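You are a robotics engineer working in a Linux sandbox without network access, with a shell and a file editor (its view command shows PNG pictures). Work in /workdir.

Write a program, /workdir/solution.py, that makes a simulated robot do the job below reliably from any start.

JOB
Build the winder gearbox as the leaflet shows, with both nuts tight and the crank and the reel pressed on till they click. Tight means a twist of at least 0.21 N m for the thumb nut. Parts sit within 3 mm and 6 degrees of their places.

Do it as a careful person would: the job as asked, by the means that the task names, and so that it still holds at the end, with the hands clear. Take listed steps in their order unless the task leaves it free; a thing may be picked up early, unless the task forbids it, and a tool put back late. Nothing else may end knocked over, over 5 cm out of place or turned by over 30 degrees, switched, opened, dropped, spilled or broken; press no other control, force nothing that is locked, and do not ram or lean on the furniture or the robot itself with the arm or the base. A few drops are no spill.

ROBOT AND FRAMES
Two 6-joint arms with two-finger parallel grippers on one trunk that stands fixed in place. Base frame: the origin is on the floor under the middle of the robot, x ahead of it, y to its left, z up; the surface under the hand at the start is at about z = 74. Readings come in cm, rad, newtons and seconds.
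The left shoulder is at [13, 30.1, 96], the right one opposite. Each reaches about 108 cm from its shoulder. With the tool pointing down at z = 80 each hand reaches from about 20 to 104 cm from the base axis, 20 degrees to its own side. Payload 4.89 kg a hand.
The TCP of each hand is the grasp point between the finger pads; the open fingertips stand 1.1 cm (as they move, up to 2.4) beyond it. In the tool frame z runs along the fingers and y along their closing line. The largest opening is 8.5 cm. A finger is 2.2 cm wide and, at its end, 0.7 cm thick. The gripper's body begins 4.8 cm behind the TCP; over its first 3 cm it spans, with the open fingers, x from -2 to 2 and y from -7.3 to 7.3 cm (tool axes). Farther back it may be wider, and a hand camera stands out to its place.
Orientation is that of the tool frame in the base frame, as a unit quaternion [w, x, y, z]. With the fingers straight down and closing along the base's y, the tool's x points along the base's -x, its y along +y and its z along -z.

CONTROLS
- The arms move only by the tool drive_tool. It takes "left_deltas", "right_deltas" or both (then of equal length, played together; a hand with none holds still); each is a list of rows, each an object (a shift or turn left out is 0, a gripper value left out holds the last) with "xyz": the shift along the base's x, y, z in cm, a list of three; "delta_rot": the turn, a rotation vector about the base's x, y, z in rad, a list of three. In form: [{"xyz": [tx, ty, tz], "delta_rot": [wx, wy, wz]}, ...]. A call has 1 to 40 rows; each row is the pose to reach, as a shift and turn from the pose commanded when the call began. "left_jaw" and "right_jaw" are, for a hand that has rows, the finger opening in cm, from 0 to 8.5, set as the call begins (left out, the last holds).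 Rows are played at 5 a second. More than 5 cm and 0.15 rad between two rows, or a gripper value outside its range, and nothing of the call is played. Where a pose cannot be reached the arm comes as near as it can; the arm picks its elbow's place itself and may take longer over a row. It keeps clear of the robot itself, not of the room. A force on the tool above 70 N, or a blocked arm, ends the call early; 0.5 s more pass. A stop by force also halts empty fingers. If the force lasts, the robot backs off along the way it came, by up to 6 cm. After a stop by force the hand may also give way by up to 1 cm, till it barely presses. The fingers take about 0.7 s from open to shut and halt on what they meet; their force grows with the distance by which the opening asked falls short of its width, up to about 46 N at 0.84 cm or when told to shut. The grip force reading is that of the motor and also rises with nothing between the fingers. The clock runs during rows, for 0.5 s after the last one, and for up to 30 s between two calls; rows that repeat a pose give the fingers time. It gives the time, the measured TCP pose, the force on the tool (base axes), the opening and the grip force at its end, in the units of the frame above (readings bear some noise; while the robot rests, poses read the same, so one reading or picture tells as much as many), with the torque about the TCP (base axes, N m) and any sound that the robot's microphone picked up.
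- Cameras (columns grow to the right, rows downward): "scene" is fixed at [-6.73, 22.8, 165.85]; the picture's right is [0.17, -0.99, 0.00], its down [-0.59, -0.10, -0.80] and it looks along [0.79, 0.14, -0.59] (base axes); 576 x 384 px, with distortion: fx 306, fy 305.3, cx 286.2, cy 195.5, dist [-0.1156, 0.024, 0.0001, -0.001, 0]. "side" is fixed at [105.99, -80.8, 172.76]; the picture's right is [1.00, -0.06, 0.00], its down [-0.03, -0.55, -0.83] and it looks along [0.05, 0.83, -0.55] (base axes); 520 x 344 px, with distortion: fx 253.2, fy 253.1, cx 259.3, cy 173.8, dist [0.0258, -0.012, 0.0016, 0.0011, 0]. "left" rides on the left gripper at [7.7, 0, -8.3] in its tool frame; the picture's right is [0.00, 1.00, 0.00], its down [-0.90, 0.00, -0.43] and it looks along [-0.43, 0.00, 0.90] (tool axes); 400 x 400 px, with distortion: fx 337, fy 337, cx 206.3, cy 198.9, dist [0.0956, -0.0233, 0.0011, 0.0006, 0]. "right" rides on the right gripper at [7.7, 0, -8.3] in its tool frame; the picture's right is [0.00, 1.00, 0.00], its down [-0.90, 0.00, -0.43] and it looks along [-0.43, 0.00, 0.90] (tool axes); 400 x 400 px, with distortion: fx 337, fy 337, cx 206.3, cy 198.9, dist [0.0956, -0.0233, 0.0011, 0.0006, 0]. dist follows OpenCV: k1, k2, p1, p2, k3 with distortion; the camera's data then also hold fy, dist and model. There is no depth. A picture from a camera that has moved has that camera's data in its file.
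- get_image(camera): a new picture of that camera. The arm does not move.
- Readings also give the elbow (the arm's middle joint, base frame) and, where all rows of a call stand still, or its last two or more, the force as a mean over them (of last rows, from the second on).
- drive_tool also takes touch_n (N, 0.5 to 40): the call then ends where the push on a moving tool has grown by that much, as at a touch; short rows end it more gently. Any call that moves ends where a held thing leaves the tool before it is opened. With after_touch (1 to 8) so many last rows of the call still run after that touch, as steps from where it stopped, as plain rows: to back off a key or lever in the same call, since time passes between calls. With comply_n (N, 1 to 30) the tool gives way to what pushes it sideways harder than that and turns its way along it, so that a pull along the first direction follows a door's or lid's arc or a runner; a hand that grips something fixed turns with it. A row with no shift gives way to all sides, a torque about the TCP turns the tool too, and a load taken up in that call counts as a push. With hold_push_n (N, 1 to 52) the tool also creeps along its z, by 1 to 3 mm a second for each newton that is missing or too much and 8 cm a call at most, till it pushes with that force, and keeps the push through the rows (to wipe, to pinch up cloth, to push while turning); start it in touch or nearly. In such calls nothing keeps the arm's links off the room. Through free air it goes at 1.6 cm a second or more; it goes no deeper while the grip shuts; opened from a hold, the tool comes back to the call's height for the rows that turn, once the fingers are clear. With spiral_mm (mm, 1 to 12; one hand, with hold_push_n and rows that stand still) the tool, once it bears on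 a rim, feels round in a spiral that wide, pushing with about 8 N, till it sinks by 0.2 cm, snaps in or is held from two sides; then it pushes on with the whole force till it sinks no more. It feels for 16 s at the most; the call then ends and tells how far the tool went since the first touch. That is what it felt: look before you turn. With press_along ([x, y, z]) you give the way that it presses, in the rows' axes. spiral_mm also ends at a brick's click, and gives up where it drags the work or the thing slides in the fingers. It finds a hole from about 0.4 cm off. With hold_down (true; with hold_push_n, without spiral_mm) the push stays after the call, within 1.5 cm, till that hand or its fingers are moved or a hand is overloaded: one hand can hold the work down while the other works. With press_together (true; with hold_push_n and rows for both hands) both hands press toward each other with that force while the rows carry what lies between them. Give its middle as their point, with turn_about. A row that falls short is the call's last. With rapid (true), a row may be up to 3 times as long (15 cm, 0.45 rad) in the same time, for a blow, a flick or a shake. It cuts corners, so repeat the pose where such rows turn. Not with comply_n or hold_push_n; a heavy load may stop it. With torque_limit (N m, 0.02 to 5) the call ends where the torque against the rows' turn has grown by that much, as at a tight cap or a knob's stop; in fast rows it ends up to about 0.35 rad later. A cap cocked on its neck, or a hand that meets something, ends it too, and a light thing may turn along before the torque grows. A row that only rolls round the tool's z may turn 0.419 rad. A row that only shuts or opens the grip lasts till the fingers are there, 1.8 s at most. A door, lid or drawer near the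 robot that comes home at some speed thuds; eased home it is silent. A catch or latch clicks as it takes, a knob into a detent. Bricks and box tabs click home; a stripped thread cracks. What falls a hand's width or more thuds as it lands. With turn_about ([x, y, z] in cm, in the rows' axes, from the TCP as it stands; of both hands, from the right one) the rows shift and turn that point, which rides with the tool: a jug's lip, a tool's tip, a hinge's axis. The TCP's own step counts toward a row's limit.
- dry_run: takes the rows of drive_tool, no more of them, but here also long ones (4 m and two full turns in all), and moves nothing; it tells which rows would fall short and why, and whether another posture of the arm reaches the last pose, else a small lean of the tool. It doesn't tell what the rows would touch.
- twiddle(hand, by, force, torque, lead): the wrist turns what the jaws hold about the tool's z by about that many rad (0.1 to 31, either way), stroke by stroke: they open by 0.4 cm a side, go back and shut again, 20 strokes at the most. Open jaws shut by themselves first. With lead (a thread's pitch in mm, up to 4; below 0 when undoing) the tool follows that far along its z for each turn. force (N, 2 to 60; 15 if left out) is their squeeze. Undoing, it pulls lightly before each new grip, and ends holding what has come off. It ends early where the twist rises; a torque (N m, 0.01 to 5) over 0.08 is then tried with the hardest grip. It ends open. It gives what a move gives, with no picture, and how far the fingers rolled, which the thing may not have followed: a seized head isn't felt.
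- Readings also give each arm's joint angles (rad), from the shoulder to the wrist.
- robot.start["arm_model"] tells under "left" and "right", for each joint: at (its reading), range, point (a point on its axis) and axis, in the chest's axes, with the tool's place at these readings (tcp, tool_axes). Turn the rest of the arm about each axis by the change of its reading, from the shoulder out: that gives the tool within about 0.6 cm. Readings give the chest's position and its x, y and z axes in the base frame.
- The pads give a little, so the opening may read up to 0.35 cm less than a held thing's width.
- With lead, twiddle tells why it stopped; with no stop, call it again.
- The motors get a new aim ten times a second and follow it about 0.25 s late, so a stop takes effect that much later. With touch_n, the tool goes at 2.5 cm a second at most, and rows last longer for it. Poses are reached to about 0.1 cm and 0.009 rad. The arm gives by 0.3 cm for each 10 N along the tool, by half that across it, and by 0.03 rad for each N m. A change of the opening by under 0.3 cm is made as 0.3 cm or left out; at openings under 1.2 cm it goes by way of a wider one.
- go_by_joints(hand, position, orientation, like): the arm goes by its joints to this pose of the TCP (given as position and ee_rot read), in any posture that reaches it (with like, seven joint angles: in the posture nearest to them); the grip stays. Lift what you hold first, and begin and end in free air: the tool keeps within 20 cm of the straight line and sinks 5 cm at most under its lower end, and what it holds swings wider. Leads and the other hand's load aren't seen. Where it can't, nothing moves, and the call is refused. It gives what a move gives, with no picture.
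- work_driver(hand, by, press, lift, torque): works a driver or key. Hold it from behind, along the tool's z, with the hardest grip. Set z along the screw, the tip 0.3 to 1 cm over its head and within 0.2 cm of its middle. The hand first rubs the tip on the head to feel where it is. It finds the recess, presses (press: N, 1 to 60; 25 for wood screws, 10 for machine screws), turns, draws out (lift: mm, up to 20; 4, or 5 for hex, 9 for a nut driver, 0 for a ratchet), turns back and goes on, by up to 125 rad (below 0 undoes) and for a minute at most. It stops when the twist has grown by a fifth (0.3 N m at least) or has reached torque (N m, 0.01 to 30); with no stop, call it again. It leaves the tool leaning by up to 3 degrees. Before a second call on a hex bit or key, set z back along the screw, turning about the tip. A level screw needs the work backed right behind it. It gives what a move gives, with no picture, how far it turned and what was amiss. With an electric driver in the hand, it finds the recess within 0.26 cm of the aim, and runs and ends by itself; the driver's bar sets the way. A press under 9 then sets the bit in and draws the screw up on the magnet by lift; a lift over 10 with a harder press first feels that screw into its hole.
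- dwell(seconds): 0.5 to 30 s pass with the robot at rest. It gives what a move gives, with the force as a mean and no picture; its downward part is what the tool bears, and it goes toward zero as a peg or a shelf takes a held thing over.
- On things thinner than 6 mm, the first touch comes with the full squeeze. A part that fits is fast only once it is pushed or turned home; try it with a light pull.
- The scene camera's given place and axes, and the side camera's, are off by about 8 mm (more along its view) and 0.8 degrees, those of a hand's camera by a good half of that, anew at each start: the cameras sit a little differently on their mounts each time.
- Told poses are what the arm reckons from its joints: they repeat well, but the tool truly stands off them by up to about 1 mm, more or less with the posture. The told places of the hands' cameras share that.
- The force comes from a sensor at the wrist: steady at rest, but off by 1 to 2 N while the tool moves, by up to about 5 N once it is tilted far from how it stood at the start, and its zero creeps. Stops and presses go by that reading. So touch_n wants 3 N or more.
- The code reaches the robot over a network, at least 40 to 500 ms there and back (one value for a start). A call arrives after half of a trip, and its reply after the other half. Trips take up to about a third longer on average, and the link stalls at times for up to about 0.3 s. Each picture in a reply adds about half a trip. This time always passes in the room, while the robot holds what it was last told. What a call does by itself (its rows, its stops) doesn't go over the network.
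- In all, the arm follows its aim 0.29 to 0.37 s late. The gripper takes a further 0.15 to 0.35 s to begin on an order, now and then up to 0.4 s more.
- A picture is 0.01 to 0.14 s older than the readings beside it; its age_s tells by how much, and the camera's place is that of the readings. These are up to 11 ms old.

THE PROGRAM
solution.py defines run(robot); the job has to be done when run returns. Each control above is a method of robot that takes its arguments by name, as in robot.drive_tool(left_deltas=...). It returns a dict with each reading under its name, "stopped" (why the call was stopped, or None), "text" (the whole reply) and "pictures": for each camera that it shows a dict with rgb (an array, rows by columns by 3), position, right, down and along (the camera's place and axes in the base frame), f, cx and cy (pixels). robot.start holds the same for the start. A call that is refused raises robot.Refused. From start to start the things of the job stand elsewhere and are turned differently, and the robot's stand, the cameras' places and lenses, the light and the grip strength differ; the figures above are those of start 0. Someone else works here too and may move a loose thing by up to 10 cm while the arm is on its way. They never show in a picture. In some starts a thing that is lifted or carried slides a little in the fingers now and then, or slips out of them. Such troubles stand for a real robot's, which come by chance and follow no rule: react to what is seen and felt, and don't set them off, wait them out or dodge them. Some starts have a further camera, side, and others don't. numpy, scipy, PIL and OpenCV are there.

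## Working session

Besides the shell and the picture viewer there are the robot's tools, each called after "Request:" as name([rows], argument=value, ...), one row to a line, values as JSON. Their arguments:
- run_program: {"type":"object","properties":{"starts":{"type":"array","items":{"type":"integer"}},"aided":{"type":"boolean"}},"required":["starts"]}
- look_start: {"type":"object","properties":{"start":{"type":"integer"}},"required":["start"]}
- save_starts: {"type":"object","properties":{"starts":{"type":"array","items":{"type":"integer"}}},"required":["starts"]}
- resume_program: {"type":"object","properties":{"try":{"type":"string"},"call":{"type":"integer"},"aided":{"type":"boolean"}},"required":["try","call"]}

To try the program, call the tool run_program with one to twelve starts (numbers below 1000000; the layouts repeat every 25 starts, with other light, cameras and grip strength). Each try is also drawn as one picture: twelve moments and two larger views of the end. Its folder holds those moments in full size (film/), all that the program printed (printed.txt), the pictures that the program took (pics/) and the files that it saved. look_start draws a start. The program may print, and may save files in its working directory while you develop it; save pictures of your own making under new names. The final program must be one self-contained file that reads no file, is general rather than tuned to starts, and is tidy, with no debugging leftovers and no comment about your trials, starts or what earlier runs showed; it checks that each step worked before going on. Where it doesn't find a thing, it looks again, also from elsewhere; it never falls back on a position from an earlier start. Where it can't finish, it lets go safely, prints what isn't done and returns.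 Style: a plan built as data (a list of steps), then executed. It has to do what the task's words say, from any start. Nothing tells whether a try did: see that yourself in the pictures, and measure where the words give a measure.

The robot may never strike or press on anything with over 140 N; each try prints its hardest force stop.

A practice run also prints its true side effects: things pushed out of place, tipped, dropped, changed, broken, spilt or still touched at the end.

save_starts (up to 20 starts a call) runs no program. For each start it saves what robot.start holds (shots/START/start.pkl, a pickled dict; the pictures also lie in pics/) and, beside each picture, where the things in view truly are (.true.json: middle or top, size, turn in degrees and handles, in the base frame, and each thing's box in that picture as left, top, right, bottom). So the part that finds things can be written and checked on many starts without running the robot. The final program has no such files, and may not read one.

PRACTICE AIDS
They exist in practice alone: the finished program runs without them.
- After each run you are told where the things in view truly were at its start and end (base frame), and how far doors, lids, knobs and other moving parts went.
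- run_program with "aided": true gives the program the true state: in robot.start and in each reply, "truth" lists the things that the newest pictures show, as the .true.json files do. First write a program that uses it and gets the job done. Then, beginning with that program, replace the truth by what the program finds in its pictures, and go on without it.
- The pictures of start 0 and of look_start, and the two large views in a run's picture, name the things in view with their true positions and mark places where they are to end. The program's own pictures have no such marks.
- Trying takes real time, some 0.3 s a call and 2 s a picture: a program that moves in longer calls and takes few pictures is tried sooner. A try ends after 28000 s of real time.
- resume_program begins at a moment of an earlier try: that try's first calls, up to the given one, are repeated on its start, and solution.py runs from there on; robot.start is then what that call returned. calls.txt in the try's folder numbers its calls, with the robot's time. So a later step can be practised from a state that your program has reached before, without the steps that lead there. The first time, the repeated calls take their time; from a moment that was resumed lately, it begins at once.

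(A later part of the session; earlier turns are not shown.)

```bash
cd /workdir && cat src/e_parts.py src/g_grasp.py src/h_bench.py
```

```text
# ---------------------------------------------------------------- the parts

class Solid:
    """A box, or a cylinder along z, in its owner's frame."""

    def __init__(self, xs, ys, zs, colour=None, is_round=False):
        low, high = np.array([xs, ys, zs], float).T
        self.middle, self.half = (low + high) / 2, (high - low) / 2
        self.colour, self.is_round = colour, is_round
        if is_round:
            rim = level(np.linspace(0, 2 * np.pi, 32, endpoint=False))
        else:
            rim = np.array([[-1, -1, 0], [1, -1, 0], [1, 1, 0], [-1, 1, 0]])
        self.foot, self.head = (self.middle + (rim + end * Z) * self.half for end in (-1, 1))
        self.cloud = np.vstack([self.foot, self.head])
        if self.half[0] > 7:
            spots = [[x, y, z] for x in np.linspace(-1, 1, 26) for y in np.linspace(-1, 1, 5) for z in (-1, 1)]
            self.skin = self.middle + spots * self.half
        else:
            self.skin = np.vstack([self.middle + (self.cloud - self.middle) * [across, across, along]
                                   for across, along in ((1, 1), (0.7, 1), (0.35, 1), (1, 0.35))])

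    def distance(self, points):
        """How far the points lie outside; below 0 inside."""
        beyond = np.abs(points - self.middle)
        if self.is_round:
            beyond = np.stack([np.hypot(beyond[..., 0], beyond[..., 1]), beyond[..., 2]], -1) - self.half[1:]
        else:
            beyond = beyond - self.half
        return np.linalg.norm(np.maximum(beyond, 0), axis=-1) + np.minimum(beyond.max(-1), 0)


def disc(radius, foot, head, colour=None, x=0.0):
    return Solid((x - radius, x + radius), (-radius, radius), (foot, head), colour, True)


@dataclass
class Band:
    """A stretch of a part, from `foot` to `head` along z of `frame`, that the fingers may take across its `width`."""
    width: float
    foot: float
    head: float
    floor: float = -np.inf          # the fingers must stay above this height
    spread: float = 0.08            # half the width over which a pad must bear on it
    frame: Pose = Pose()
    is_round: bool = True           # if not, the fingers must close along y
    cost: float = 0.0


@dataclass(eq=False)
class Kind:
    """A kind of part.  Its frame has the origin in the middle of its underside and z along its bore."""
    name: str
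    solids: list
    bands: tuple = ()
    bores: tuple = (0.42, 0.42)     # the radius of the bore's mouth below and above
    holes: tuple = ()               # x and radius of further holes through it
    gaps: float = 0.0               # the width of the gaps between its teeth or lobes
    meshes: bool = False            # its teeth must go between those of a gear that is there before it
    reversible: bool = False        # either end may be up
    shiny: bool = False             # upright, its side looks like the wood around it
    face: str = None                # upright, only its end tells it from its shadow, by this colour
    slant: float = 0.0              # how far the fingers may lean while they put it in
    bonus: float = 0.0              # added to its score: a dark part merges with shadows, a plain one is easily mimicked

    def __post_init__(self):
        self.cloud = np.vstack([solid.cloud for solid in self.solids])
        self.height = self.cloud[:, 2].max()
        self.middle = (self.cloud.min(0) + self.cloud.max(0)) / 2
        self.balance = np.average([s.middle for s in self.solids], 0, [s.half.prod() for s in self.solids])
        self.radius = np.linalg.norm(self.cloud - self.middle, axis=1).max()
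        self.colours = list(dict.fromkeys(solid.colour for solid in self.solids))
        self.is_round = all(solid.is_round and not solid.middle[0] for solid in self.solids)
        self.is_slim = self.height > 5 * np.ptp(self.cloud[:, 0])
        self.clearance = 0.0 if self.is_slim else 0.1       # kept under the finger tips as they take it
        self.skin = np.vstack([solid.skin for solid in self.solids])
        self.feet = self.skin[self.skin[:, 2] < 0.01]

    def distance(self, points):
        return np.min([solid.distance(points) for solid in self.solids], 0)

    def topples(self, tilt):
        return self.is_slim and 0.01 < tilt < 0.9

    def stances(self):
        """Orientations spread over all the ways in which it may lie, upright first."""
        step, headings = np.pi / 10 if self.is_round else np.pi / 6, 36 if self.is_slim else 16
        tilts = np.arange(0, (np.pi / 2 if self.reversible else np.pi) + 0.01, step)
        return [turn(azimuth * Z) @ turn(tilt * Y) @ turn(spin * Z) for tilt in tilts if not self.topples(tilt)
                for azimuth in np.linspace(0, 2 * np.pi, max(1, round(headings * np.sin(tilt))), endpoint=False)
                for spin in np.arange(0, 0.1 if self.is_round else 6.2, step)]


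WHEEL = Band(5.1, 0.05, 0.65, spread=0.4, cost=0.4)
AXLE = Kind("axle", [disc(0.4, 0, 5.0, "white")], [Band(0.8, 2.4, 4.9, floor=2.4)],
            bores=(0, 0), reversible=True, shiny=True, slant=0.35)
SHORT_SPACER = Kind("short spacer", [disc(0.72, 0, 1.0, "white")], [Band(1.4, 0.05, 0.95)],
                    reversible=True, shiny=True, slant=0.2)
LONG_SPACER = Kind("long spacer", [disc(0.68, 0, 2.0, "green")], [Band(1.4, 0.05, 1.95)], reversible=True, slant=0.35)
PILLAR = Kind("pillar", [disc(0.92, 0, 3.1, "white")], [Band(1.8, 0.05, 3.05)], reversible=True, shiny=True, slant=0.35)
CRANK_GEAR = Kind("crank gear", [disc(1.5, 0, 0.8, "red"), disc(0.7, 0.8, 5.05, "red")],
                  [Band(1.4, 1.0, 5.0, floor=1.2)], gaps=0.7, slant=0.35)
DOUBLE_GEAR = Kind("double gear",
                   [disc(2.5, 0, 0.8, "yellow"), disc(1.55, 0.8, 1.8, "yellow"), disc(0.7, 1.8, 2.0, "yellow")],
                   [Band(3.15, 1.1, 1.7, floor=1.12, spread=0.4), WHEEL], gaps=0.7, meshes=True, bonus=-0.04)
REEL_GEAR = Kind("reel gear", [disc(2.45, 0, 0.7, "blue"), disc(0.65, 0.7, 3.1, "blue")],
                 [Band(1.4, 1.0, 3.0, floor=1.2), WHEEL], gaps=0.7, meshes=True, slant=0.2)
NUT = Kind("thumb nut", [disc(1.33, 0.55, 1.5, "black"), disc(0.8, 0, 0.55, "yellow")],
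           [Band(2.8, 0.6, 1.45, floor=0.45, spread=0.4)], gaps=0.7, face="slate", bonus=0.07)
REEL = Kind("reel", [disc(2.6, 1.95, 2.2, "white"), disc(2.6, 0, 0.25, "white"), disc(1.5, 0.25, 1.95, "white")],
            [Band(5.2, 0.1, 2.2, spread=0.3)], bores=(0.8, 0))
CRANK = Kind("crank", [disc(1.1, 0, 1.4, "orange"), Solid((1.0, 3.8), (-0.65, 0.65), (0.05, 0.65), "orange"),
                       disc(0.55, 0.65, 2.95, "black", 3.2)],
             [Band(2.2, 0.05, 1.4), Band(1.1, 1.0, 2.85, frame=Pose(3.2 * X))]
             + [Band(1.4, -1, 1, frame=Pose(0.7 * Z, turn(side * np.pi / 2 * X)), is_round=False, cost=9)
                for side in (-1, 1)], bores=(0.8, 0))
COVER = Kind("cover", [Solid((-12.5, 12.5), (-2.6, 2.6), (0, 0.6), "teal")],
             [Band(5.2, -0.25, 0.6, spread=0.7, frame=Pose(x * X), is_round=False, cost=0.3 * abs(x))
              for x in (0, -2, 2, -3.5)], bores=(0, 0),
             holes=[(side * x, radius) for x, radius in ((1.9, 0.44), (5.7, 0.75), (11.2, 0.48)) for side in (-1, 1)])


SURE, MAYBE = 0.66, 0.45            # the scores from which a part is taken, and from which it is worth a closer look


@dataclass(eq=False)
class Thing:
    kind: Kind
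    pose: Pose
    score: float = 1.0

    @property
    def middle(self):
        return self.pose(self.kind.middle)

    @property
    def is_flat(self):
        return self.pose.tilt < 0.01

    @property
    def is_level(self):
        """Whether its height and tilt follow from the ground: it stands, lies on its side, or is the cover."""
        return self.is_flat or abs(self.pose.axis[2]) < 1e-6 or self.kind is COVER

    @property
    def is_racked(self):
        """Whether it is an axle that surely stands in a hole of the rack."""
        return self.score > SURE and any(np.array_equal(self.pose.p, hole) for hole in RACK_HOLES)

    def clouds(self):
        return [self.pose(solid.cloud) for solid in self.kind.solids]

    def distance(self, points):
        return self.kind.distance(self.pose.local(points))

    def flipped(self):
        return Thing(self.kind, self.pose.turned(np.pi * self.pose.R[:, 0], self.middle), self.score)


TABLE, BOARD = -1.0, Solid((-34, 34), (-10, 18), (-1, 0))
PLATE = Solid((-12.5, 12.5), (-3.5, 3.5), (0, PLATE_TOP))
RACK = Solid((-30.8, -15.5), (12.4, 14.6), (0, 1.2))
RACK_HOLES = [np.array([x, 13.5, 0]) for x in (-17.15, -21.15, -25.15, -29.15)]
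COVER_REST = np.array([0, 12, 1.2])
COVER_PROPS = [Solid((x - 0.8, x + 0.8), (9.6, 14.4), (0, 1.2)) for x in (-8, 8)]
CLEATS = [Solid(sorted((10.2 * sx, 13.3 * sx)), sorted((1.0 * sy, 4.3 * sy)), (0, 1.7)) for sx in (-1, 1) for sy in (-1, 1)]
STUDS = [disc(0.4, PLATE_TOP, 7.2, x=x) for x in STUD_X]
SHAFTS = STUDS + [disc(0.4, 0.8, 5.8, x=x) for x in AXLE_X]
MARKS = [Solid((x - 1.3, x + 1.3), (-3.2, -2.4), (1.9, MARK_Z), colour)
         for x, colour in ((-MARK_X, "red"), (MARK_X, "blue"))]
FIXTURES = Thing(Kind("kit", [PLATE, RACK, *COVER_PROPS, *CLEATS, *STUDS, *MARKS]), Pose())
SOCKETS = [Solid((x - 0.55, x + 0.55), (y - 0.55, y + 0.55), (z, 3), is_round=True)
           for x, y, z in RACK_HOLES + [(x, 0, 0.8) for x in AXLE_X]]


class Ground:
    """The table, the kit's board and these things on it, as something for a loose part to rest on."""

    def __init__(self, things):
        self.fixed = [(Pose(), solid) for solid in (BOARD, *FIXTURES.kind.solids)]
        self.added = [(thing.pose, solid) for thing in things for solid in thing.kind.solids]

    def gap(self, points, least_width=0.0):
        """How far the points are from it; below 0 inside."""
        low, high = points.reshape(-1, 3).min(0), points.reshape(-1, 3).max(0)
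        centre, reach = (low + high) / 2, np.linalg.norm(high - low) / 2 + 1

        def nearest(solids, gaps):
            for pose, solid in solids:
                if 2 * solid.half[0] > least_width and solid.distance(pose.local(centre)) < reach:
                    gaps = np.minimum(gaps, solid.distance(pose.local(points)))
            return gaps

        gaps = nearest(self.fixed, points[..., 2] - TABLE)
        gaps = np.maximum(gaps, -nearest([(Pose(), socket) for socket in SOCKETS], np.inf))
        return nearest(self.added, gaps)

    def under(self, points):
        """The height of the surface below each of these points."""
        lines = points[:, None] - np.arange(0, max(points[:, 2].max() - TABLE, 0) + 0.1, 0.05)[:, None] * Z
        gaps = self.gap(lines)
        return (lines[..., 2] - gaps)[np.arange(len(points)), np.argmax(gaps < 0.03, 1)]


# ---------------------------------------------------------------- room for the hand, and grips

def mirrored(rows):
    return np.array([[sx * x, sy * y, z] for x, y, z in rows for sx in (-1, 1) for sy in (-1, 1)])


def finger_points(jaw):
    """Points on the fingers in the tool frame, the corners of the tips first."""
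    y, tip = jaw / 2, finger_tip(jaw)
    return mirrored([(1.1, y, tip), (1.1, y + 0.7, tip), (0.4, y, tip), (0.4, y + 0.7, tip)]
                    + [(1.1, y + out, tip - back) for back in (0.6, 1.3, 2.2, 3.2) for out in (0, 0.7)]
                    + [(0.8, y + 1.35, tip - 1.2), (0.9, y + 1.6, tip - 2.3), (0.9, y + 1.6, tip - 3.5)])


def body_points(jaw):
    """Points on the knuckles, the gripper's body, the camera and the wrist in the tool frame."""
    y, tip = jaw / 2, finger_tip(jaw)
    ring = level(np.linspace(0, 2 * np.pi, 12, endpoint=False))
    return np.vstack([mirrored([(1.8, y + 1.4, tip - 4.0), (1.8, 0.8 * y + 3.1, tip - 4.3), (1.8, 5 + 0.5 * y, -4),
                                (1.8, 6.3 + 0.25 * y, -6.5), (1.8, 1.2, -4.8), (1.8, 3.5, -4.8)]),
                      [[x, side, z] for x, z in ((-5.3, -6.6), (-5.7, -10), (6.5, -8), (9, -8.2), (10, -11))
                       for side in (-2.2, 0, 2.2)],
                      3.8 * ring - 7.8 * Z, 4.5 * ring - 13 * Z, 6 * ring - 18 * Z, 7 * ring - 25 * Z])


def carried(p, R, points):
    """These points of the tool frame at each of the tool's poses."""
    return p[..., None, :] + np.einsum("...ij,nj->...ni", R, points)


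class Terrain:
    """The height of everything on the bench, with its outline widened by each of three margins."""
    CORNER, CELL, SHAPE = np.array([-65.0, -35.0]), 0.125, (720, 1040)
    TIGHT, LOOSE, WIDE = 0.15, 0.55, 1.3

    def __init__(self, things):
        clouds = sorted([BOARD.cloud] + [cloud for thing in things for cloud in thing.clouds()], key=lambda c: c[:, 2].max())
        ys = self.CORNER[1] + self.CELL * np.arange(self.SHAPE[0])
        back = np.clip(2.4 * (ys - 26), TABLE, 30)        # the leaflet and the partition behind the board
        self.maps = {}
        for margin in (self.TIGHT, self.LOOSE, self.WIDE):
            heights = np.full(self.SHAPE, TABLE, np.float32)
            for cloud in clouds:
                hull = cv2.convexHull(np.int32((cloud[:, :2] - self.CORNER) / self.CELL + 0.5))
                cv2.fillConvexPoly(heights, hull, cloud[:, 2].max())
                cv2.polylines(heights, [hull], True, cloud[:, 2].max(), int(2 * margin / self.CELL))
            self.maps[margin] = np.maximum(heights, back[:, None])

    def above(self, points, margin):
        """How high the lowest of each set of points stands over what is under it."""
        cells = np.int32((points[..., :2] - self.CORNER) / self.CELL + 0.5)
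        rows, columns = np.clip(cells[..., 1], 0, self.SHAPE[0] - 1), np.clip(cells[..., 0], 0, self.SHAPE[1] - 1)
        return (points[..., 2] - self.maps[margin][rows, columns]).min(-1)

    def room(self, p, R, jaws, margin):
        """The hand's least height over everything, at each pose of the tool."""
        fingers = np.vstack([finger_points(jaw) for jaw in jaws])
        return np.minimum(self.above(carried(p, R, fingers), margin),
                          self.above(carried(p, R, body_points(max(jaws))), self.WIDE) - 0.3)


@dataclass
class Grip:
    kind: Kind
    tool: Pose          # the tool in the part's frame
    width: float
    opening: float      # the opening before the part is taken and after it is let go
    up: np.ndarray      # what is up in the part's frame when it is put down as nearly upright as can be
    is_true: bool       # the part sits truly enough in the fingers to be put in
    is_rough: bool = False      # the part will shift as the fingers close

    @property
    def load(self):
        """Points on the part in the tool frame."""
        return self.tool.local(self.kind.skin[::2])

    @property
    def upright(self):
        """The part's axes over the plate: the fingers close along y, with the camera toward +x."""
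        spin = heading(np.cross(Z, self.tool.R[:, 1]))
        return np.eye(3) if self.kind is CRANK else turn(-spin * Z)


def rough_cost(thing):
    """The least cost of a rough grip, which does nothing for a part that is upside down."""
    return 11 + 5 * max(thing.pose.tilt - np.pi / 2, 0)


def band_grips(band, pitch, turns):
    """The tool's places and axes in the part's frame that take this band at this pitch, and what each costs."""
    R = tool_axes(0.0, pitch * Y)
    tips = np.array([[u, 0, v] for u in np.arange(-1.8, 1.81, 0.15 if abs(pitch) < 0.4 else 0.1)
                     for v in np.arange(band.foot - 1.6, band.head + 1.2, 0.1 if abs(pitch) < 0.4 else 0.2)])
    line = np.array([[[u, 0, v] for v in np.linspace(band.foot, band.head, 12)] for u in (-band.spread, band.spread)])
    on_pad = (line[None] - tips[:, None, None]) @ R
    depth = np.minimum(1.1 - np.abs(on_pad[..., 0]), np.minimum(-on_pad[..., 2], on_pad[..., 2] + 3.3))
    length = band.head - band.foot
    contact = np.clip(depth / 0.25, 0, 1).min(1).mean(1) * length
    hold = np.minimum(contact / min(length, 1.0), 1)
    cost = (3 * (1 - hold) - 0.3 * np.minimum(contact, 2) + 0.5 * np.abs(on_pad[..., 0].mean((1, 2)))
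            - 0.03 * tips[:, 2] + 0.7 * abs(pitch) + band.cost)
    p = tips - finger_tip(band.width) * R[:, 2]
    good = (hold > 0.2) & (carried(p, R, finger_points(band.width)[:8])[..., 2].min(-1) >= band.floor)
    spins = Rotation.from_rotvec(turns[:, None] * Z).as_matrix()
    return (band.frame((p[good] @ spins.transpose(0, 2, 1)).reshape(-1, 3)),
            np.repeat(band.frame.R @ spins @ R, good.sum(), 0), np.tile(cost[good], len(turns)))


def likely_grips(thing, band, pitch, terrain, arm):
    """Rows of cost, place, axes, up and trueness for the best grips of this band and pitch within the arm's reach."""
    kind, pose = thing.kind, thing.pose
    resting = np.clip(pitch, *np.radians((-70, 50) if kind.is_slim else (-60, 48)))     # the steepest over a flat top
    if kind.is_slim and resting != pitch:
        resting = pitch - np.sign(pitch) * np.pi / 2        # it can only be laid down again
    turns = np.linspace(0, 2 * np.pi, 24 if band.is_round else 2, endpoint=False)
    if band.is_round and not thing.is_flat:
        turns = turns + heading(Z @ pose.R)
    p, R, cost = band_grips(band, pitch, turns)
    where, axes = pose(p), pose.R @ R
    able = axes[:, 2, 2] < -0.45
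    able[able] = arm.reaches(where[able], axes[able])
    corners = finger_points(band.width)[:8]
    able[able] = terrain.above(carried(where[able], axes[able], corners), terrain.TIGHT) > kind.clearance
    if not able.any():
        return []
    p, R, cost, where, axes = (column[able] for column in (p, R, cost, where, axes))
    lean = 1 + axes[:, 2, 2]
    cost += 0.3 * lean + 2.4 * lean ** 2 + np.abs(axes[:, 2, 1]) + 0.06 * np.abs(arm.posture(where, axes)[1])
    true = np.full(len(p), thing.is_flat and abs(pitch) <= kind.slant + 0.01)
    if kind is CRANK:
        true &= (band is kind.bands[0]) & (np.abs(R[:, 1, 1]) > 0.99)
    up = np.sin(resting) * -R[:, :, 0] - np.cos(resting) * R[:, :, 2]
    drop = (up @ kind.cloud.T).min(1) - np.einsum("nki,ni->nk", carried(p, R, corners), up).min(1)
    cost += ~true * (2.5 + 3 * np.maximum(drop, 0) + 4 * abs(resting - pitch))
    return [(cost[i], p[i], R[i], up[i], true[i]) for i in np.argsort(cost)[:1000]]


def free_grips(thing, width, rows, terrain):
    """Those of the grips whose way in is free of the part itself and of its neighbours, each with its cost."""
    cost, p, R, up, true = map(np.array, zip(*rows))
    way = np.stack([p - back * R[:, :, 2] for back in (0, 1.2, 2.4, 3.6)])
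    where, axes = thing.pose(way), thing.pose.R @ R
    closing = thing.kind.distance(carried(p, R, finger_points(width + 0.6))).min(1)
    found = []
    for spare, penalty in ((1.8, 0.0), (0.9, 0.4), (0.55, 1.5)):
        opening = min(width + spare, 8.5)
        hand = np.vstack([finger_points(opening), body_points(opening)[:24]])
        own = thing.kind.distance(carried(way, R, hand)).min((0, 2))
        tight, loose = (terrain.room(where, axes, (width, opening), margin).min(0)
                        for margin in (terrain.TIGHT, terrain.LOOSE))
        total = cost + penalty + 5 * np.maximum(0.2 - tight, 0) + 0.5 * (loose < 0.1) + 2 * np.maximum(0.45 - own, 0)
        found += [(total[i], Grip(thing.kind, Pose(p[i], R[i]), width, opening, up[i], true[i]))
                  for i in np.nonzero((own > 0.2) & (closing > 0.2) & (tight > thing.kind.clearance))[0]]
    return found


def jostling(tool, opening, things):
    """How deep the fingers would push into these things on their way in; their tips count most."""
    way = tool(finger_points(opening)) - np.arange(0, 3, 0.3)[:, None, None] * tool.axis
    depths = [np.maximum(0.1 - thing.distance(way).min(0), 0) for thing in things]
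    return sum(depth[:16].sum() + depth.max() for depth in depths)


def rough_grips(thing, terrain, arm):
    """Grips, with their costs, that pinch the part anyhow, to lay it down where there is more room."""
    kind, pose, rows = thing.kind, thing.pose, {}
    body = kind.middle if kind.is_round else kind.solids[0].middle
    for lean in [0 * X] + [angle * level(a) for angle in (0.3, 0.6) for a in np.arange(0, 6.2, np.pi / 4)]:
        for axes in (tool_axes(spin, lean) for spin in np.arange(0, 6.2, np.pi / 8)):
            R = pose.R.T @ axes
            skin = (kind.skin - body) @ R
            for aside in (0, -0.6, 0.6):
                width = np.ceil(8 * np.abs(skin[np.abs(skin[:, 0] - aside) < 1.1, 1]).max(initial=0.3)) / 4
                for depth in (1.0, 0.7, 0.45, 0.25, 0.05):
                    p = body + R @ [aside, 0, depth - finger_tip(min(width, 7))]
                    cost = np.linalg.norm(lean) + 0.5 * width + 2 * (1 - depth) + abs(aside) + abs(axes[2, 1])
                    if width < 7 and arm.reaches(pose(p), axes):
                        rows.setdefault(width, []).append((cost, p, R, Z @ pose.R, False))
    return [(rough_cost(thing) + cost, replace(grip, is_rough=True))
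            for width in rows for cost, grip in free_grips(thing, width, rows[width], terrain)]


def choose_grip(thing, terrain, arm, surcharge):
    """The part, named from the end that is to be on top, and its cheapest grip, if it has any."""
    best = (np.inf, None, None)

    def consider(way_up, grips):
        nonlocal best
        for cost, grip in sorted(grips, key=lambda row: row[0]):
            if cost < best[0]:
                best = min(best, (cost + surcharge(way_up, grip), way_up, grip), key=lambda row: row[0])

    for way_up in [thing, thing.flipped()] if thing.kind.reversible and thing.pose.tilt > 0.5 else [thing]:
        for band in thing.kind.bands:
            tilt = (way_up.pose @ band.frame).tilt
            rows = sorted((row for pitch in np.radians(np.arange(-180, 180, 10)) if abs(abs(pitch) - tilt) < 1.1
                           for row in likely_grips(way_up, band, pitch, terrain, arm)), key=lambda row: row[0])
            while rows and rows[0][0] < best[0]:
                consider(way_up, free_grips(way_up, band.width, rows[:300], terrain))
                rows = rows[300:]
    if best[0] > rough_cost(thing):
        consider(thing, rough_grips(thing, terrain, arm))
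    return best[1:]


# ---------------------------------------------------------------- what stands where

def weeded(things):
    """Of things that claim the same place, only the best."""
    kept = []
    for thing in sorted(things, key=lambda thing: -thing.score):
        if all(np.linalg.norm((thing.middle - other.middle)[:2]) > 1.0
               and min(other.distance(thing.middle), thing.distance(other.middle)) > 0.3 for other in kept):
            kept.append(thing)
    return kept


class Bench:
    """The things on the bench, as the pictures have shown them."""

    def __init__(self):
        self.fitted, self.clutter = [], []
        self.loose = [Thing(AXLE, Pose(hole)) for hole in RACK_HOLES] + [Thing(COVER, Pose(COVER_REST))]
        self.strays = set()      # the kinds of which a part has gone astray and may lie anywhere

    def things(self, *without):
        return [thing for thing in [FIXTURES] + self.fitted + self.clutter + self.loose if thing not in without]

    def terrain(self, *without):
        return Terrain(self.things(*without))

    def space(self, points, *without):
        """How far each of these points is from the nearest thing."""
        return np.min([thing.distance(points) for thing in self.things(*without)], 0)

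    def neighbours(self, thing):
        skin = thing.pose(thing.kind.skin)
        return [other for other in self.loose if other is not thing and other.distance(skin).min() < 2.5]

    def ground(self, kind):
        return Ground(self.fitted + [thing for thing in self.loose if thing.kind is COVER and kind is not COVER])

    def count(self, kind):
        return sum(thing.kind is kind and thing.score > SURE for thing in self.loose)

    def forget(self, thing):
        self.loose = [other for other in self.loose if other is not thing]

    def notice(self, views, kinds, spot=None, radius=np.inf):
        """Brings the loose parts within `radius` of the spot up to date with these views."""
        near = None if spot is None else (spot, radius)
        racked = [thing for thing in self.loose if thing.is_racked]
        in_sight = [thing for thing in self.loose if thing not in racked
                    and (thing.kind is not COVER or len(views) > 1 or COVER in self.strays)
                    and (spot is None or np.linalg.norm((thing.middle - spot)[:2]) < radius)
                    and all(shown(view, thing.pose(thing.kind.skin)) for view in views)]
        again = [judge(views, thing.kind, thing.pose, thing.is_level, self.ground(thing.kind)) for thing in in_sight]
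        kept = [thing for thing in self.loose if thing not in in_sight] + [thing for thing in again if thing.score > MAYBE]
        known = [FIXTURES] + self.fitted + racked + [thing for thing in kept if thing.kind is COVER]
        scattered = [kind for kind in kinds if kind not in (AXLE, COVER, *self.strays)]
        found = spot_things(views, scattered, known, self.ground(None), near, MAYBE)
        for kind in kinds:
            if kind in self.strays:
                found += spot_things(views, [kind], known, self.ground(kind), near, MAYBE + 0.08, on_top=True)
        self.loose = weeded(kept + found)
```

```bash
cd /workdir && cat src/f_see.py
```

```text
# ---------------------------------------------------------------- finding parts in pictures

def ramp(values, zero, one):
    return np.clip((values - zero) / (one - zero), 0, 1)


def log_tones(view, hue=(-9, -9)):
    """Brightness, red against green and green against blue; a red that is cut off at the top counts as that of wood."""
    smooth = cv2.GaussianBlur(view.rgb, (0, 0), 0.6)
    red, green, blue = np.moveaxis(np.log(smooth + 6), -1, 0)
    red = red + ramp(smooth[..., 0], 243, 251) * np.maximum(green + hue[0] - red, 0)
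    return np.dstack([(red + green + blue) / 3, red - green, green - blue]).astype(np.float32)


def wood_hue(views):
    """The board's hue in this camera, from the cast that it gives the grey plate."""
    spots = np.array([[x, y, PLATE_TOP] for x in range(-9, 10) for y in (-1.5, 1.5, 2.5)])
    samples = []
    for view in views:
        pixels = view.project(spots)
        samples += list(view.sample(log_tones(view), pixels)[view.within(pixels) & (pixels[:, 1] < 250)])
    return np.median(samples, 0)[1:] + [0.16, 0.26]


def add_colours(view, hue):
    """Tells for each pixel how much it looks like each of the parts' colours, against the wood near it."""
    def spread(image, sigma):
        small = cv2.resize(image, None, fx=0.25, fy=0.25, interpolation=cv2.INTER_AREA)
        return cv2.resize(cv2.GaussianBlur(small, (0, 0), sigma / 4), tuple(view.size))

    tones = log_tones(view, hue)
    wood = np.zeros_like(tones) + np.float32([np.percentile(tones[..., 0], 75), *hue])
    for tolerance, sigma in (((0.9, 0.08, 0.14), 40), ((0.6, 0.07, 0.11), 14)):
        weight = np.float32(np.all(np.abs(tones - wood) < tolerance, -1))
        wood = (spread(tones * weight[..., None], sigma) + 0.01 * wood) / (spread(weight, sigma)[..., None] + 0.01)
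    light, u, v = np.moveaxis(tones - wood, -1, 0)
    neutral = ramp(u + v, -0.07, -0.25) * ramp(u, -0.38, -0.26) * ramp(v, -0.55, -0.4)
    white = ramp(light, -0.65, -0.25)
    for surface, brightest in ((PLATE, -0.05), (RACK, 0.3)):
        near = surface.skin[view.within(view.project(surface.skin), -100)]
        on_metal = view.paint([near] if len(near) else [], 2)
        weight = np.float32(on_metal) * neutral
        for tolerance in (0.35, 0.2, 0.2):
            metal = np.minimum(spread(light * weight, 16) / (spread(weight, 16) + 0.001), brightest)
            weight = np.float32(on_metal & (np.abs(light - metal) < tolerance)) * neutral
        white = np.where(on_metal, ramp(light - metal, 0.15, 0.35), white)
    view.colours = {
        "red": ramp(u, 0.12, 0.45) * ramp(v - 0.35 * u, 0.1, -0.05),
        "orange": ramp(u, 0.08, 0.28) * ramp(v - 0.35 * u, -0.08, 0.04),
        "yellow": ramp(v, 0.1, 0.36) * ramp(u, 0.32, 0.2) * ramp(u, -0.25, -0.12),
        "green": ramp(u, -0.1, -0.35) * ramp(v, -0.12, 0),
        "blue": ramp(v, -0.25, -0.45) * ramp(u, -0.12, -0.22),
        "teal": ramp(u, -0.2, -0.3) * ramp(v - 0.5 * u, -0.42, -0.3) * ramp(v, 0.1, 0),
        "white": neutral * white,
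        "slate": neutral * ramp(light, 0.2, -0.05),
        "black": np.maximum(neutral * ramp(light, 0.1, -0.15), ramp(light, -0.6, -1.0) * ramp(np.abs(u), 0.35, 0.2)),
        "wood": ramp(np.abs(u), 0.13, 0.07) * ramp(np.abs(v), 0.22, 0.12) * ramp(light, -0.9, -0.6)}
    view.light, view.hidden = light.copy(), fingers_in(view, 2)


def round_kernel(width):
    return cv2.getStructuringElement(cv2.MORPH_ELLIPSE, (int(width) // 2 * 2 + 1,) * 2)


def shade(view, colour, gaps):
    """A colour's map with gaps of so many pixels closed; undecided where the fingers are."""
    key = colour, int(gaps) // 2
    if key not in view.shades:
        image = np.where(view.hidden, 0, view.colours[colour]).astype(np.float32)
        view.shades[key] = np.where(view.hidden, 0.4, cv2.morphologyEx(image, cv2.MORPH_CLOSE, round_kernel(gaps)))
    return view.shades[key]


class Sketch:
    """How a part at some pose looks in a view: a small picture of its colours' numbers."""
    VAGUE = 9

    def __init__(self, view, kind, pose):
        self.view, self.kind, self.pose = view, kind, pose
        self.scale = view.scale(pose(kind.middle))
        self.eye, self.is_plugged = pose.local(view.camera.p), False
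        by_face = kind.face and abs(pose.axis[2]) > 0.85
        self.colours = [kind.face, *kind.colours[1:]] if by_face else kind.colours
        pieces = []
        for solid in sorted(kind.solids, key=lambda s: s.half[2] - abs(s.middle[2] - self.eye[2])):
            number = 1 + kind.colours.index(solid.colour)
            if by_face or (kind.shiny and abs(pose.axis[2]) > 0.6):
                pieces += [(solid.cloud, self.VAGUE)] * (not kind.is_slim)
                pieces.append((solid.head if self.eye[2] > 0 else solid.foot, number))
            elif kind.shiny:
                pieces += [(solid.cloud, self.VAGUE), (solid.cloud * [*(1 - 0.085 / solid.half[:2]), 1], number)]
            else:
                pieces.append((solid.cloud, number))
        for shaft in SHAFTS if kind.bores[1] and pose.axis[2] > 0.98 else ():
            tip = shaft.head[0, 2] - pose.p[2]
            if shaft.distance(pose.p) < -0.1 and tip > kind.height:
                pieces.append((disc(0.42, kind.height, tip).cloud, self.VAGUE))
                self.is_plugged = True
        self.pieces = [(cloud, view.project(pose(cloud)), number) for cloud, number in pieces]
        pixels = np.vstack([piece[1] for piece in self.pieces])
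        self.band = max(2, round(0.3 * self.scale))
        self.corner = np.int32(np.floor(pixels.min(0))) - self.band - 2
        self.numbers = np.zeros(np.int32(pixels.max(0) - self.corner + self.band + 3)[::-1], np.uint8)
        for _, pixels, number in self.pieces:
            self.fill(self.numbers, pixels, number)

    def fill(self, image, pixels, number):
        cv2.fillConvexPoly(image, cv2.convexHull(np.int32((pixels - self.corner) * 16)), number, shift=4)

    def mouth(self, count=24):
        """The rim of the bore, if the camera looks into it."""
        above = self.eye[2] > self.kind.middle[2]
        centre, radius = above * self.kind.height * Z, self.kind.bores[int(above)]
        if not radius or self.is_plugged or unit(self.eye - centre)[2] * (1 if above else -1) < 0.3:
            return None
        return Edges.circle(centre, radius, np.linspace(0, 2 * np.pi, count, endpoint=False), BRIGHTER)

    def likeness(self, reach):
        """How well the picture matches the sketch for each shift of up to `reach` pixels: 1 at best."""
        def compare(image, inside, around):
            size = np.array(self.numbers.shape[::-1]) + 2 * reach
            window = cv2.getRectSubPix(image, tuple(size), tuple(self.corner - reach + (size - 1) / 2))
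            return cv2.matchTemplate(window, np.float32(inside - around / max(around.sum(), 1)), cv2.TM_CCORR)

        def beside(mask, width):
            return cv2.dilate(np.uint8(mask), round_kernel(2 * width)) > mask

        bore, mouth = np.zeros_like(self.numbers), self.mouth()
        if mouth is not None:
            self.fill(bore, self.view.project(self.pose(mouth.points)), 1)
        numbers, around = np.where(bore, self.VAGUE, self.numbers), beside(self.numbers > 0, self.band)
        area = max(np.sum((numbers > 0) & (numbers < self.VAGUE)), 1)
        total = sum(compare(shade(self.view, colour, self.kind.gaps * self.scale), (numbers == number) / area,
                            around if number == 1 else 0 * around)
                    for number, colour in enumerate(self.colours, 1))
        if mouth is None:
            return total
        darker = -compare(self.view.light, bore / bore.sum(), beside(bore > 0, 0.7 * self.band))
        return 0.75 * total + 0.25 * np.minimum(darker / 0.55, 0.9)

    def outline(self, number):
        """The edges where the colour with this number ends."""
        def number_at(pixels):
            columns, rows = np.int32(pixels - self.corner + 0.5).T
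            return self.numbers[rows, columns]

        parts = []
        for cloud, pixels, _ in (piece for piece in self.pieces if piece[2] == number):
            hull = cv2.convexHull(np.float32(pixels), returnPoints=False)[:, 0]
            hull = np.append(hull, hull[0])
            length = np.r_[0, np.cumsum(np.linalg.norm(np.diff(pixels[hull], axis=0), axis=1))]
            stations = np.arange(1, length[-1], max(2.0, length[-1] / 60))
            index = np.searchsorted(length, stations) - 1
            a, b = hull[index], hull[index + 1]
            share = ((stations - length[index]) / np.diff(length)[index])[:, None]
            points, spots = cloud[a] + share * (cloud[b] - cloud[a]), pixels[a] + share * (pixels[b] - pixels[a])
            normal = unit((pixels[b] - pixels[a])[:, ::-1] * [1, -1])
            normal *= np.sign(((spots - pixels.mean(0)) * normal).sum(1, keepdims=True))
            edges = Edges(points, unit(cloud[b] - cloud[a]), unit(points - cloud.mean(0)),
                          np.tile([-1.0, 0, 0], (len(points), 1)))
            parts.append(edges[(number_at(spots - 1.2 * normal) == number) & (number_at(spots + 2 * normal) != number)])
        return Edges.join(parts)

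    def matches(self, reach):
        view, found = self.view, []
        for number, colour in enumerate(self.colours, 1):
            image = 100 * shade(view, colour, self.kind.gaps * self.scale)[..., None].repeat(3, -1)
            found.append(Match(view, unhidden(view, self.outline(number), self.pose, view.hidden), self.pose, reach, image))
        if self.mouth() is not None:
            found.append(Match(view, unhidden(view, self.mouth(), self.pose, view.hidden), self.pose, reach))
        for x, radius in self.kind.holes:
            rim = Edges.circle([x, 0, self.kind.height], radius, np.linspace(0, 2 * np.pi, 16, endpoint=False))
            found.append(Match(view, unhidden(view, rim, self.pose, view.hidden), self.pose, reach))
        return found


def nudged(kind, pose, step):
    return pose.turned(step[3:], pose(kind.middle)).shifted(step[:3])


def refine(views, kind, pose, freedom, reaches=(0.4, 0.25, 0.15, 0.1)):
    """Fits a pose to the edges in the views.  Each row of `freedom` is a shift and turn that it may well be off by."""
    start, values = pose, np.zeros(len(freedom))
    for reach in reaches:
        sketches = [Sketch(view, kind, pose) for view in views]
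        matches = [match for sketch in sketches for match in sketch.matches(max(reach * sketch.scale, 1.5))]
        weights = np.concatenate([match.weight for match in matches])

        def misses(v):
            moved = nudged(kind, start, v @ freedom)
            return np.concatenate([match.misses(moved) for match in matches])

        now = misses(values)
        slopes = np.column_stack([(misses(values + 0.01 * e) - now) / 0.01 for e in np.eye(len(values))])
        step = np.zeros(len(values))
        for _ in range(4):
            trust = 0.3 * weights / (1 + ((now + slopes @ step) / max(reach * sketches[0].scale / 3, 0.6)) ** 2)
            step = -np.linalg.solve(slopes.T * trust @ slopes + np.eye(len(values)), slopes.T * trust @ now + values)
        values = values + step
        pose = nudged(kind, start, values @ freedom)
    return pose


def rating(views, kind, pose):
    """How well the views bear out the part at this pose: near 1 if they do, near 0 if not."""
    marks = []
    for view in views:
        sketch = Sketch(view, kind, pose)
        matches = sketch.matches(1.5)
        support = sum(match.support(pose) for match in matches) / (sum(match.count for match in matches) + 3)
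        marks.append(0.7 * sketch.likeness(0)[0, 0] + 0.3 * support)
    return float(np.mean(marks))


ANYHOW = np.diag([0.4, 0.4, 0.3, 0.3, 0.3, 0.3])
LEVEL = ANYHOW[[0, 1, 5]]


def guesses(views, kind, pixel, span, ground):
    """For each stance, the pose near this pixel of the first view that matches all the views best."""
    first, found = views[0], []
    ray = first.on_plane([pixel], np.arange(9, TABLE - 0.1, -0.25)[:, None])
    floor = max(ray[np.argmax(ground.gap(ray, 1.9) < 0.2), 2], 0)
    anchor = first.on_plane([pixel], floor + 1)[0]
    for R in kind.stances():
        likeness = Sketch(first, kind, Pose(anchor - R @ kind.middle, R)).likeness(span)
        _, best, _, shift = cv2.minMaxLoc(likeness)
        found.append((best, R, first.project(anchor) + shift - span))
    found.sort(key=lambda guess: -guess[0])
    upright = max((guess for guess in found if guess[1][2, 2] > 0.99), key=lambda guess: guess[0])
    heights, rated = np.arange(max(floor - 4, TABLE), floor + 5, 0.2), []
    for best, R, spot in [upright] + [guess for guess in found[:25] if guess is not upright]:
        middles = first.on_plane([spot], heights[:, None])
        marks = np.full(len(middles), best)
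        for view in views[1:]:
            middle = first.on_plane([spot], anchor[2])[0]
            reach = int(3 * view.scale(middle))
            likeness = Sketch(view, kind, Pose(middle - R @ kind.middle, R)).likeness(reach)
            marks += view.sample(likeness, view.project(middles) - view.project(middle) + reach)
        gap = ground.gap(middles[:, None] + (kind.skin[::3] - kind.middle) @ R.T).min(1)
        marks = marks / len(views) - 0.08 * np.abs(gap)
        rated.append((marks.max(), Pose(middles[marks.argmax()] - R @ kind.middle, R)))
    return rated


def unrest(kind, pose, ground):
    """A penalty for a pose in which the part would hang in the air, stick in the ground or fall over."""
    skin = pose(kind.skin)
    gaps = ground.gap(skin)
    feet = cv2.convexHull(np.float32(skin[gaps < gaps.min() + 0.35, :2]))
    overhang = -cv2.pointPolygonTest(feet, pose(kind.balance)[:2].tolist(), True)
    is_askew = (kind is not COVER and 0.01 < pose.tilt < 0.13) or (kind.reversible and 1e-6 < abs(pose.axis[2]) < 0.09)
    return float(0.08 * max(abs(gaps.min()) - 0.15, 0) + 0.1 * ramp(overhang, 0.3, 0.8) + 0.07 * is_askew
                 + kind.topples(pose.tilt))


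def settled(pose, ground):
    """The cover as it would come to rest on the ground from about this pose."""
    middle = pose(COVER.middle)
    spots = pose([[x, y, 0.3] for x in np.linspace(-12.2, 12.2, 50) for y in np.linspace(-2.3, 2.3, 10)
                  if all(np.hypot(x - hole, y) > radius + 0.4 for hole, radius in COVER.holes)])
    plane = np.column_stack([(spots - middle)[:, :2], np.ones(len(spots))])
    *slope, middle[2] = linprog(Z, -plane, -ground.under(spots + 1.5 * Z), bounds=(None, None)).x
    return Pose(middle, turn(swing(Z, unit(Z - [*slope, 0]))) @ turn(heading(pose.R[:, 0]) * Z))


def judge(views, kind, pose, is_level, ground):
    """The part as the views show it near this pose: level on the ground, upright or on its side, or else lying anyhow."""
    if is_level and kind.reversible and abs(pose.axis[2]) < 0.7:
        R = turn(heading(pose.axis) * Z) @ turn(np.pi / 2 * Y)
        pose = Pose(pose(kind.middle) - R @ kind.middle, R)
        under = ground.under(pose(np.linspace(0, kind.height * Z, 7)) + Z)
        pose.p[2] = np.median(under) + kind.solids[0].half[0]
    elif is_level and kind is COVER:
        pose = settled(pose, ground)
    elif is_level:
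        pose = Pose(pose.p, turn(heading(pose.R[:, 0]) * Z))
        under = ground.under(pose(kind.feet) + 1.3 * Z)
        hub = ground.under(pose((kind.bores[0] + 0.13) * level(np.arange(0, 6.2, np.pi / 3))) + 1.3 * Z)
        pose.p[2] = max(np.percentile(under, 50, method="higher"), hub.min())
    pose = refine(views, kind, pose, LEVEL if is_level else ANYHOW)
    if kind.reversible and pose.axis[2] < 0:
        pose = Thing(kind, pose).flipped().pose
    score = rating(views, kind, pose) + kind.bonus + (0.1 if kind is COVER else 0.05) * is_level - unrest(kind, pose, ground)
    for hole in RACK_HOLES:
        if kind is AXLE and pose.tilt < 0.01 and np.linalg.norm(pose.p - hole) < 0.4:
            pose = Pose(hole)
    return Thing(kind, pose, score)


def threaded(views, kind, x, low, high):
    """The part as the views show it on the shaft or in the hole at x, with its underside between these heights."""
    poses = [Pose([x, 0, z], turn(spin * Z)) for z in np.arange(low, high + 0.1, 0.2)
             for spin in np.arange(0, 6.2 if kind is CRANK else 0.1, 0.25)]
    pose = max(poses, key=lambda pose: sum(Sketch(view, kind, pose).likeness(2).max() for view in views))
    pose = refine(views, kind, pose, ANYHOW / 4)
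    upright = Pose([x, 0, np.clip(pose.p[2], low, high)], turn(heading(pose.R[:, 0]) * Z))
    return Thing(kind, upright, rating(views, kind, pose) + kind.bonus + 0.12)


def recognise(views, kind, pixel, span, ground, least=0.35):
    """The part of this kind that the views show within `span` pixels of this pixel of the first, if any."""
    rated = guesses(views, kind, pixel, span, ground)
    things, tried = [judge(views, kind, rated[0][1], True, ground)] if rated[0][0] > least else [], []
    for mark, pose in sorted(rated, key=lambda guess: -guess[0]):
        apart = [np.linalg.norm(rotvec(other.R.T @ pose.R)) if not kind.is_round else
                 np.linalg.norm(other.axis - pose.axis) for other in tried]
        if mark > least and len(tried) < 5 and min(apart, default=1) > 0.3:
            tried.append(pose)
            things.append(judge(views, kind, pose, False, ground))
            if things[-1].pose.tilt < 0.4 or (kind.reversible and things[-1].pose.axis[2] < 0.35):
                things.append(judge(views, kind, things[-1].pose, True, ground))
    return max(things, key=lambda thing: thing.score, default=None)


def recognise_cover(views, pixels, ground):
    """The cover, from the patch of its colour in the first view."""
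    poses = []
    for height in (0.3, 1.5, 3.0, 4.5, 6.0, 7.5):
        centre, size, angle = cv2.minAreaRect(np.float32(views[0].on_plane(pixels, height)[:, :2]))
        R = turn(np.radians(angle + 90 * (size[1] > size[0])) * Z)
        poses += [Pose([*centre, height - 0.3], R @ turn(roll * X)) for roll in (0, -0.45, 0.45, -0.9, 0.9)]
    poses.sort(key=lambda pose: unrest(COVER, pose, ground)
               - np.mean([Sketch(view, COVER, pose).likeness(6).max() for view in views]))
    things = []
    for pose in poses[:4]:
        pose = refine(views, COVER, pose, 2 * ANYHOW, (1.0, 0.7, 0.5))
        things += [judge(views, COVER, pose, is_level, ground) for is_level in (True, False)]
    return max(things, key=lambda thing: thing.score)


def crank_angle(view, hub):
    """The heading of the arm of the crank that stands at this place."""
    poses = [Pose(hub, turn(angle * Z)) for angle in np.arange(-np.pi, np.pi, 0.15)]
    best = max(poses, key=lambda pose: Sketch(view, CRANK, pose).likeness(3).max())
    return heading(refine([view], CRANK, best, LEVEL).R[:, 0])


def slide(view, kind, pose):
    """How far from this pose the picture shows the part between the fingers, and how surely it shows it there."""
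    across, closing, along = view.tool.R.T
    freedom = np.array([[*(0.3 * across), 0, 0, 0], [*(0.05 * closing), 0, 0, 0], [*(0.3 * along), 0, 0, 0],
                        [0, 0, 0, *(0.15 * closing)]])
    fitted, ends = refine([view], kind, pose, freedom), [0 * Z, kind.height * Z]
    return np.linalg.norm(fitted(ends) - pose(ends), axis=1).max(), rating([view], kind, fitted)


def has_slid(view, kind, pose):
    shift, mark = slide(view, kind, pose)
    return shift > (0.5 if kind is CRANK else 0.33) or mark < (0.2 if kind is REEL else 0.42)


ZONE = Solid((-46, 46), (-16, 27), (-5, 10))       # where loose parts may lie
INLAND = Solid((-44, 44), (-13, 24), (-5, 10))     # where neither the floor nor the leaflet is behind them
GREYS = (None, "white", "black", "teal")            # colours that a picture does not tell well apart


def shown(view, points):
    """Whether the view shows nearly all of these points."""
    pixels = view.project(points)
    return np.mean(view.within(pixels) & (view.sample(np.float32(view.hidden), pixels) < 0.5)) > 0.85


def mask_of(view, pixels):
    mask = np.zeros(view.size[::-1], bool)
    mask[pixels[:, 1], pixels[:, 0]] = True
    return mask


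def spot_things(views, kinds, known, ground, near, least, on_top=False):
    """The parts of these kinds that the first view shows besides the known things, fitted to all the views.

    With `on_top` they are looked for on the plate, the rack and the cover too.
    """
    first, things = views[0], []
    scale = first.scale(first.on_plane([first.centre], 0)[0])
    for colour in dict.fromkeys(kind.colours[0] for kind in kinds):
        alike = GREYS if colour in GREYS else (colour,)
        taken = [thing.pose(solid.cloud) for thing in known for solid in thing.kind.solids if solid.colour in alike
                 and not (on_top and solid in (PLATE, RACK, *COVER.solids))]
        mask = np.uint8((first.colours[colour] > 0.5) & ~first.hidden)
        if colour == "teal":
            mask = cv2.morphologyEx(mask, cv2.MORPH_CLOSE, round_kernel(scale))
        else:
            mask &= ~first.paint(taken, 3)
        if colour == "white":
            cover = np.uint8(first.paint([thing.pose(COVER.skin) for thing in known if thing.kind is COVER]))
            mask &= 1 - cv2.morphologyEx(cover, cv2.MORPH_GRADIENT, round_kernel(0.5 * scale))
        grain = 0.9 if colour == "black" else 0.25 if kinds == [AXLE] else 0
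        mask = cv2.morphologyEx(mask, cv2.MORPH_OPEN, round_kernel(grain * scale)) > 0
        waiting = list(blobs(mask))
        while waiting:
            pixels = waiting.pop()
            spot = first.on_plane([pixels.mean(0)], 0.5)[0]
            area, extent = len(pixels) / first.scale(spot) ** 2, np.ptp(pixels, axis=0).max() / first.scale(spot)
            if colour in GREYS[:3] and extent > 8:
                inland = INLAND.distance(first.on_plane(pixels, 0)) < 0
                if not inland.all():
                    waiting += blobs(mask_of(first, pixels[inland]))
                    continue
            if ZONE.distance(spot) > 0 or (near is not None and np.linalg.norm((spot - near[0])[:2]) > near[1]):
                continue
            found = []
            for kind in kinds:
                size = 0.7 if kind.is_slim else kind.radius
                if kind.colours[0] == colour and 0.13 * size ** 2 < area and 0.6 * size < extent < 4 * kind.radius + 1:
                    span = int(first.scale(spot) * max(0.4 * extent, (0.9 if kind.is_slim else 0.6) * kind.radius))
                    found.append(recognise_cover(views, pixels, ground) if kind is COVER else
                                 recognise(views, kind, pixels.mean(0), span, ground))
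            best = max(filter(None, found), key=lambda thing: thing.score, default=None)
            if best and best.score > least:
                things += [best] if best.kind is COVER or shown(first, best.pose(best.kind.cloud)) else []
                rest = mask_of(first, pixels) & ~first.paint(best.clouds(), 3)
                waiting += [blob for blob in blobs(rest) if len(blob) < 0.8 * len(pixels)]
    return things


def spot_clutter(views, known):
    """Boxes round whatever else stands about: patches of the table that no view shows as bare wood."""
    xs, ys = np.arange(-56, 56, 0.5), np.arange(-13, 26, 0.5)
    cells = np.dstack([*np.meshgrid(xs, ys), np.zeros((len(ys), len(xs)))])
    cells[..., 2] = np.where(BOARD.distance(cells) > 0, TABLE, 0)
    seen, bare = np.zeros((2, len(ys), len(xs)), bool)
    for view in views:
        pixels = view.project(cells)
        covered = view.hidden | view.paint([cloud for thing in known for cloud in thing.clouds()], 5)
        shown = view.within(pixels) & (view.sample(np.float32(covered), pixels) < 0.1)
        seen |= shown
        bare |= shown & (view.sample(view.colours["wood"], pixels) > 0.5)
    clutter = []
    for patch in blobs(cv2.morphologyEx(np.uint8(seen & ~bare), cv2.MORPH_OPEN, np.ones((3, 3), np.uint8))):
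        centre, size, angle = cv2.minAreaRect(np.float32(cells[patch[:, 1], patch[:, 0], :2]))
        x, y = np.array(size) / 2 + 0.4
        box = Solid((-x, x), (-y, y), (TABLE, min(1 + 1.2 * min(x, y), 7.0)))
        clutter.append(Thing(Kind("clutter", [box]), Pose([*centre, 0], turn(np.radians(angle) * Z))))
    return clutter
```

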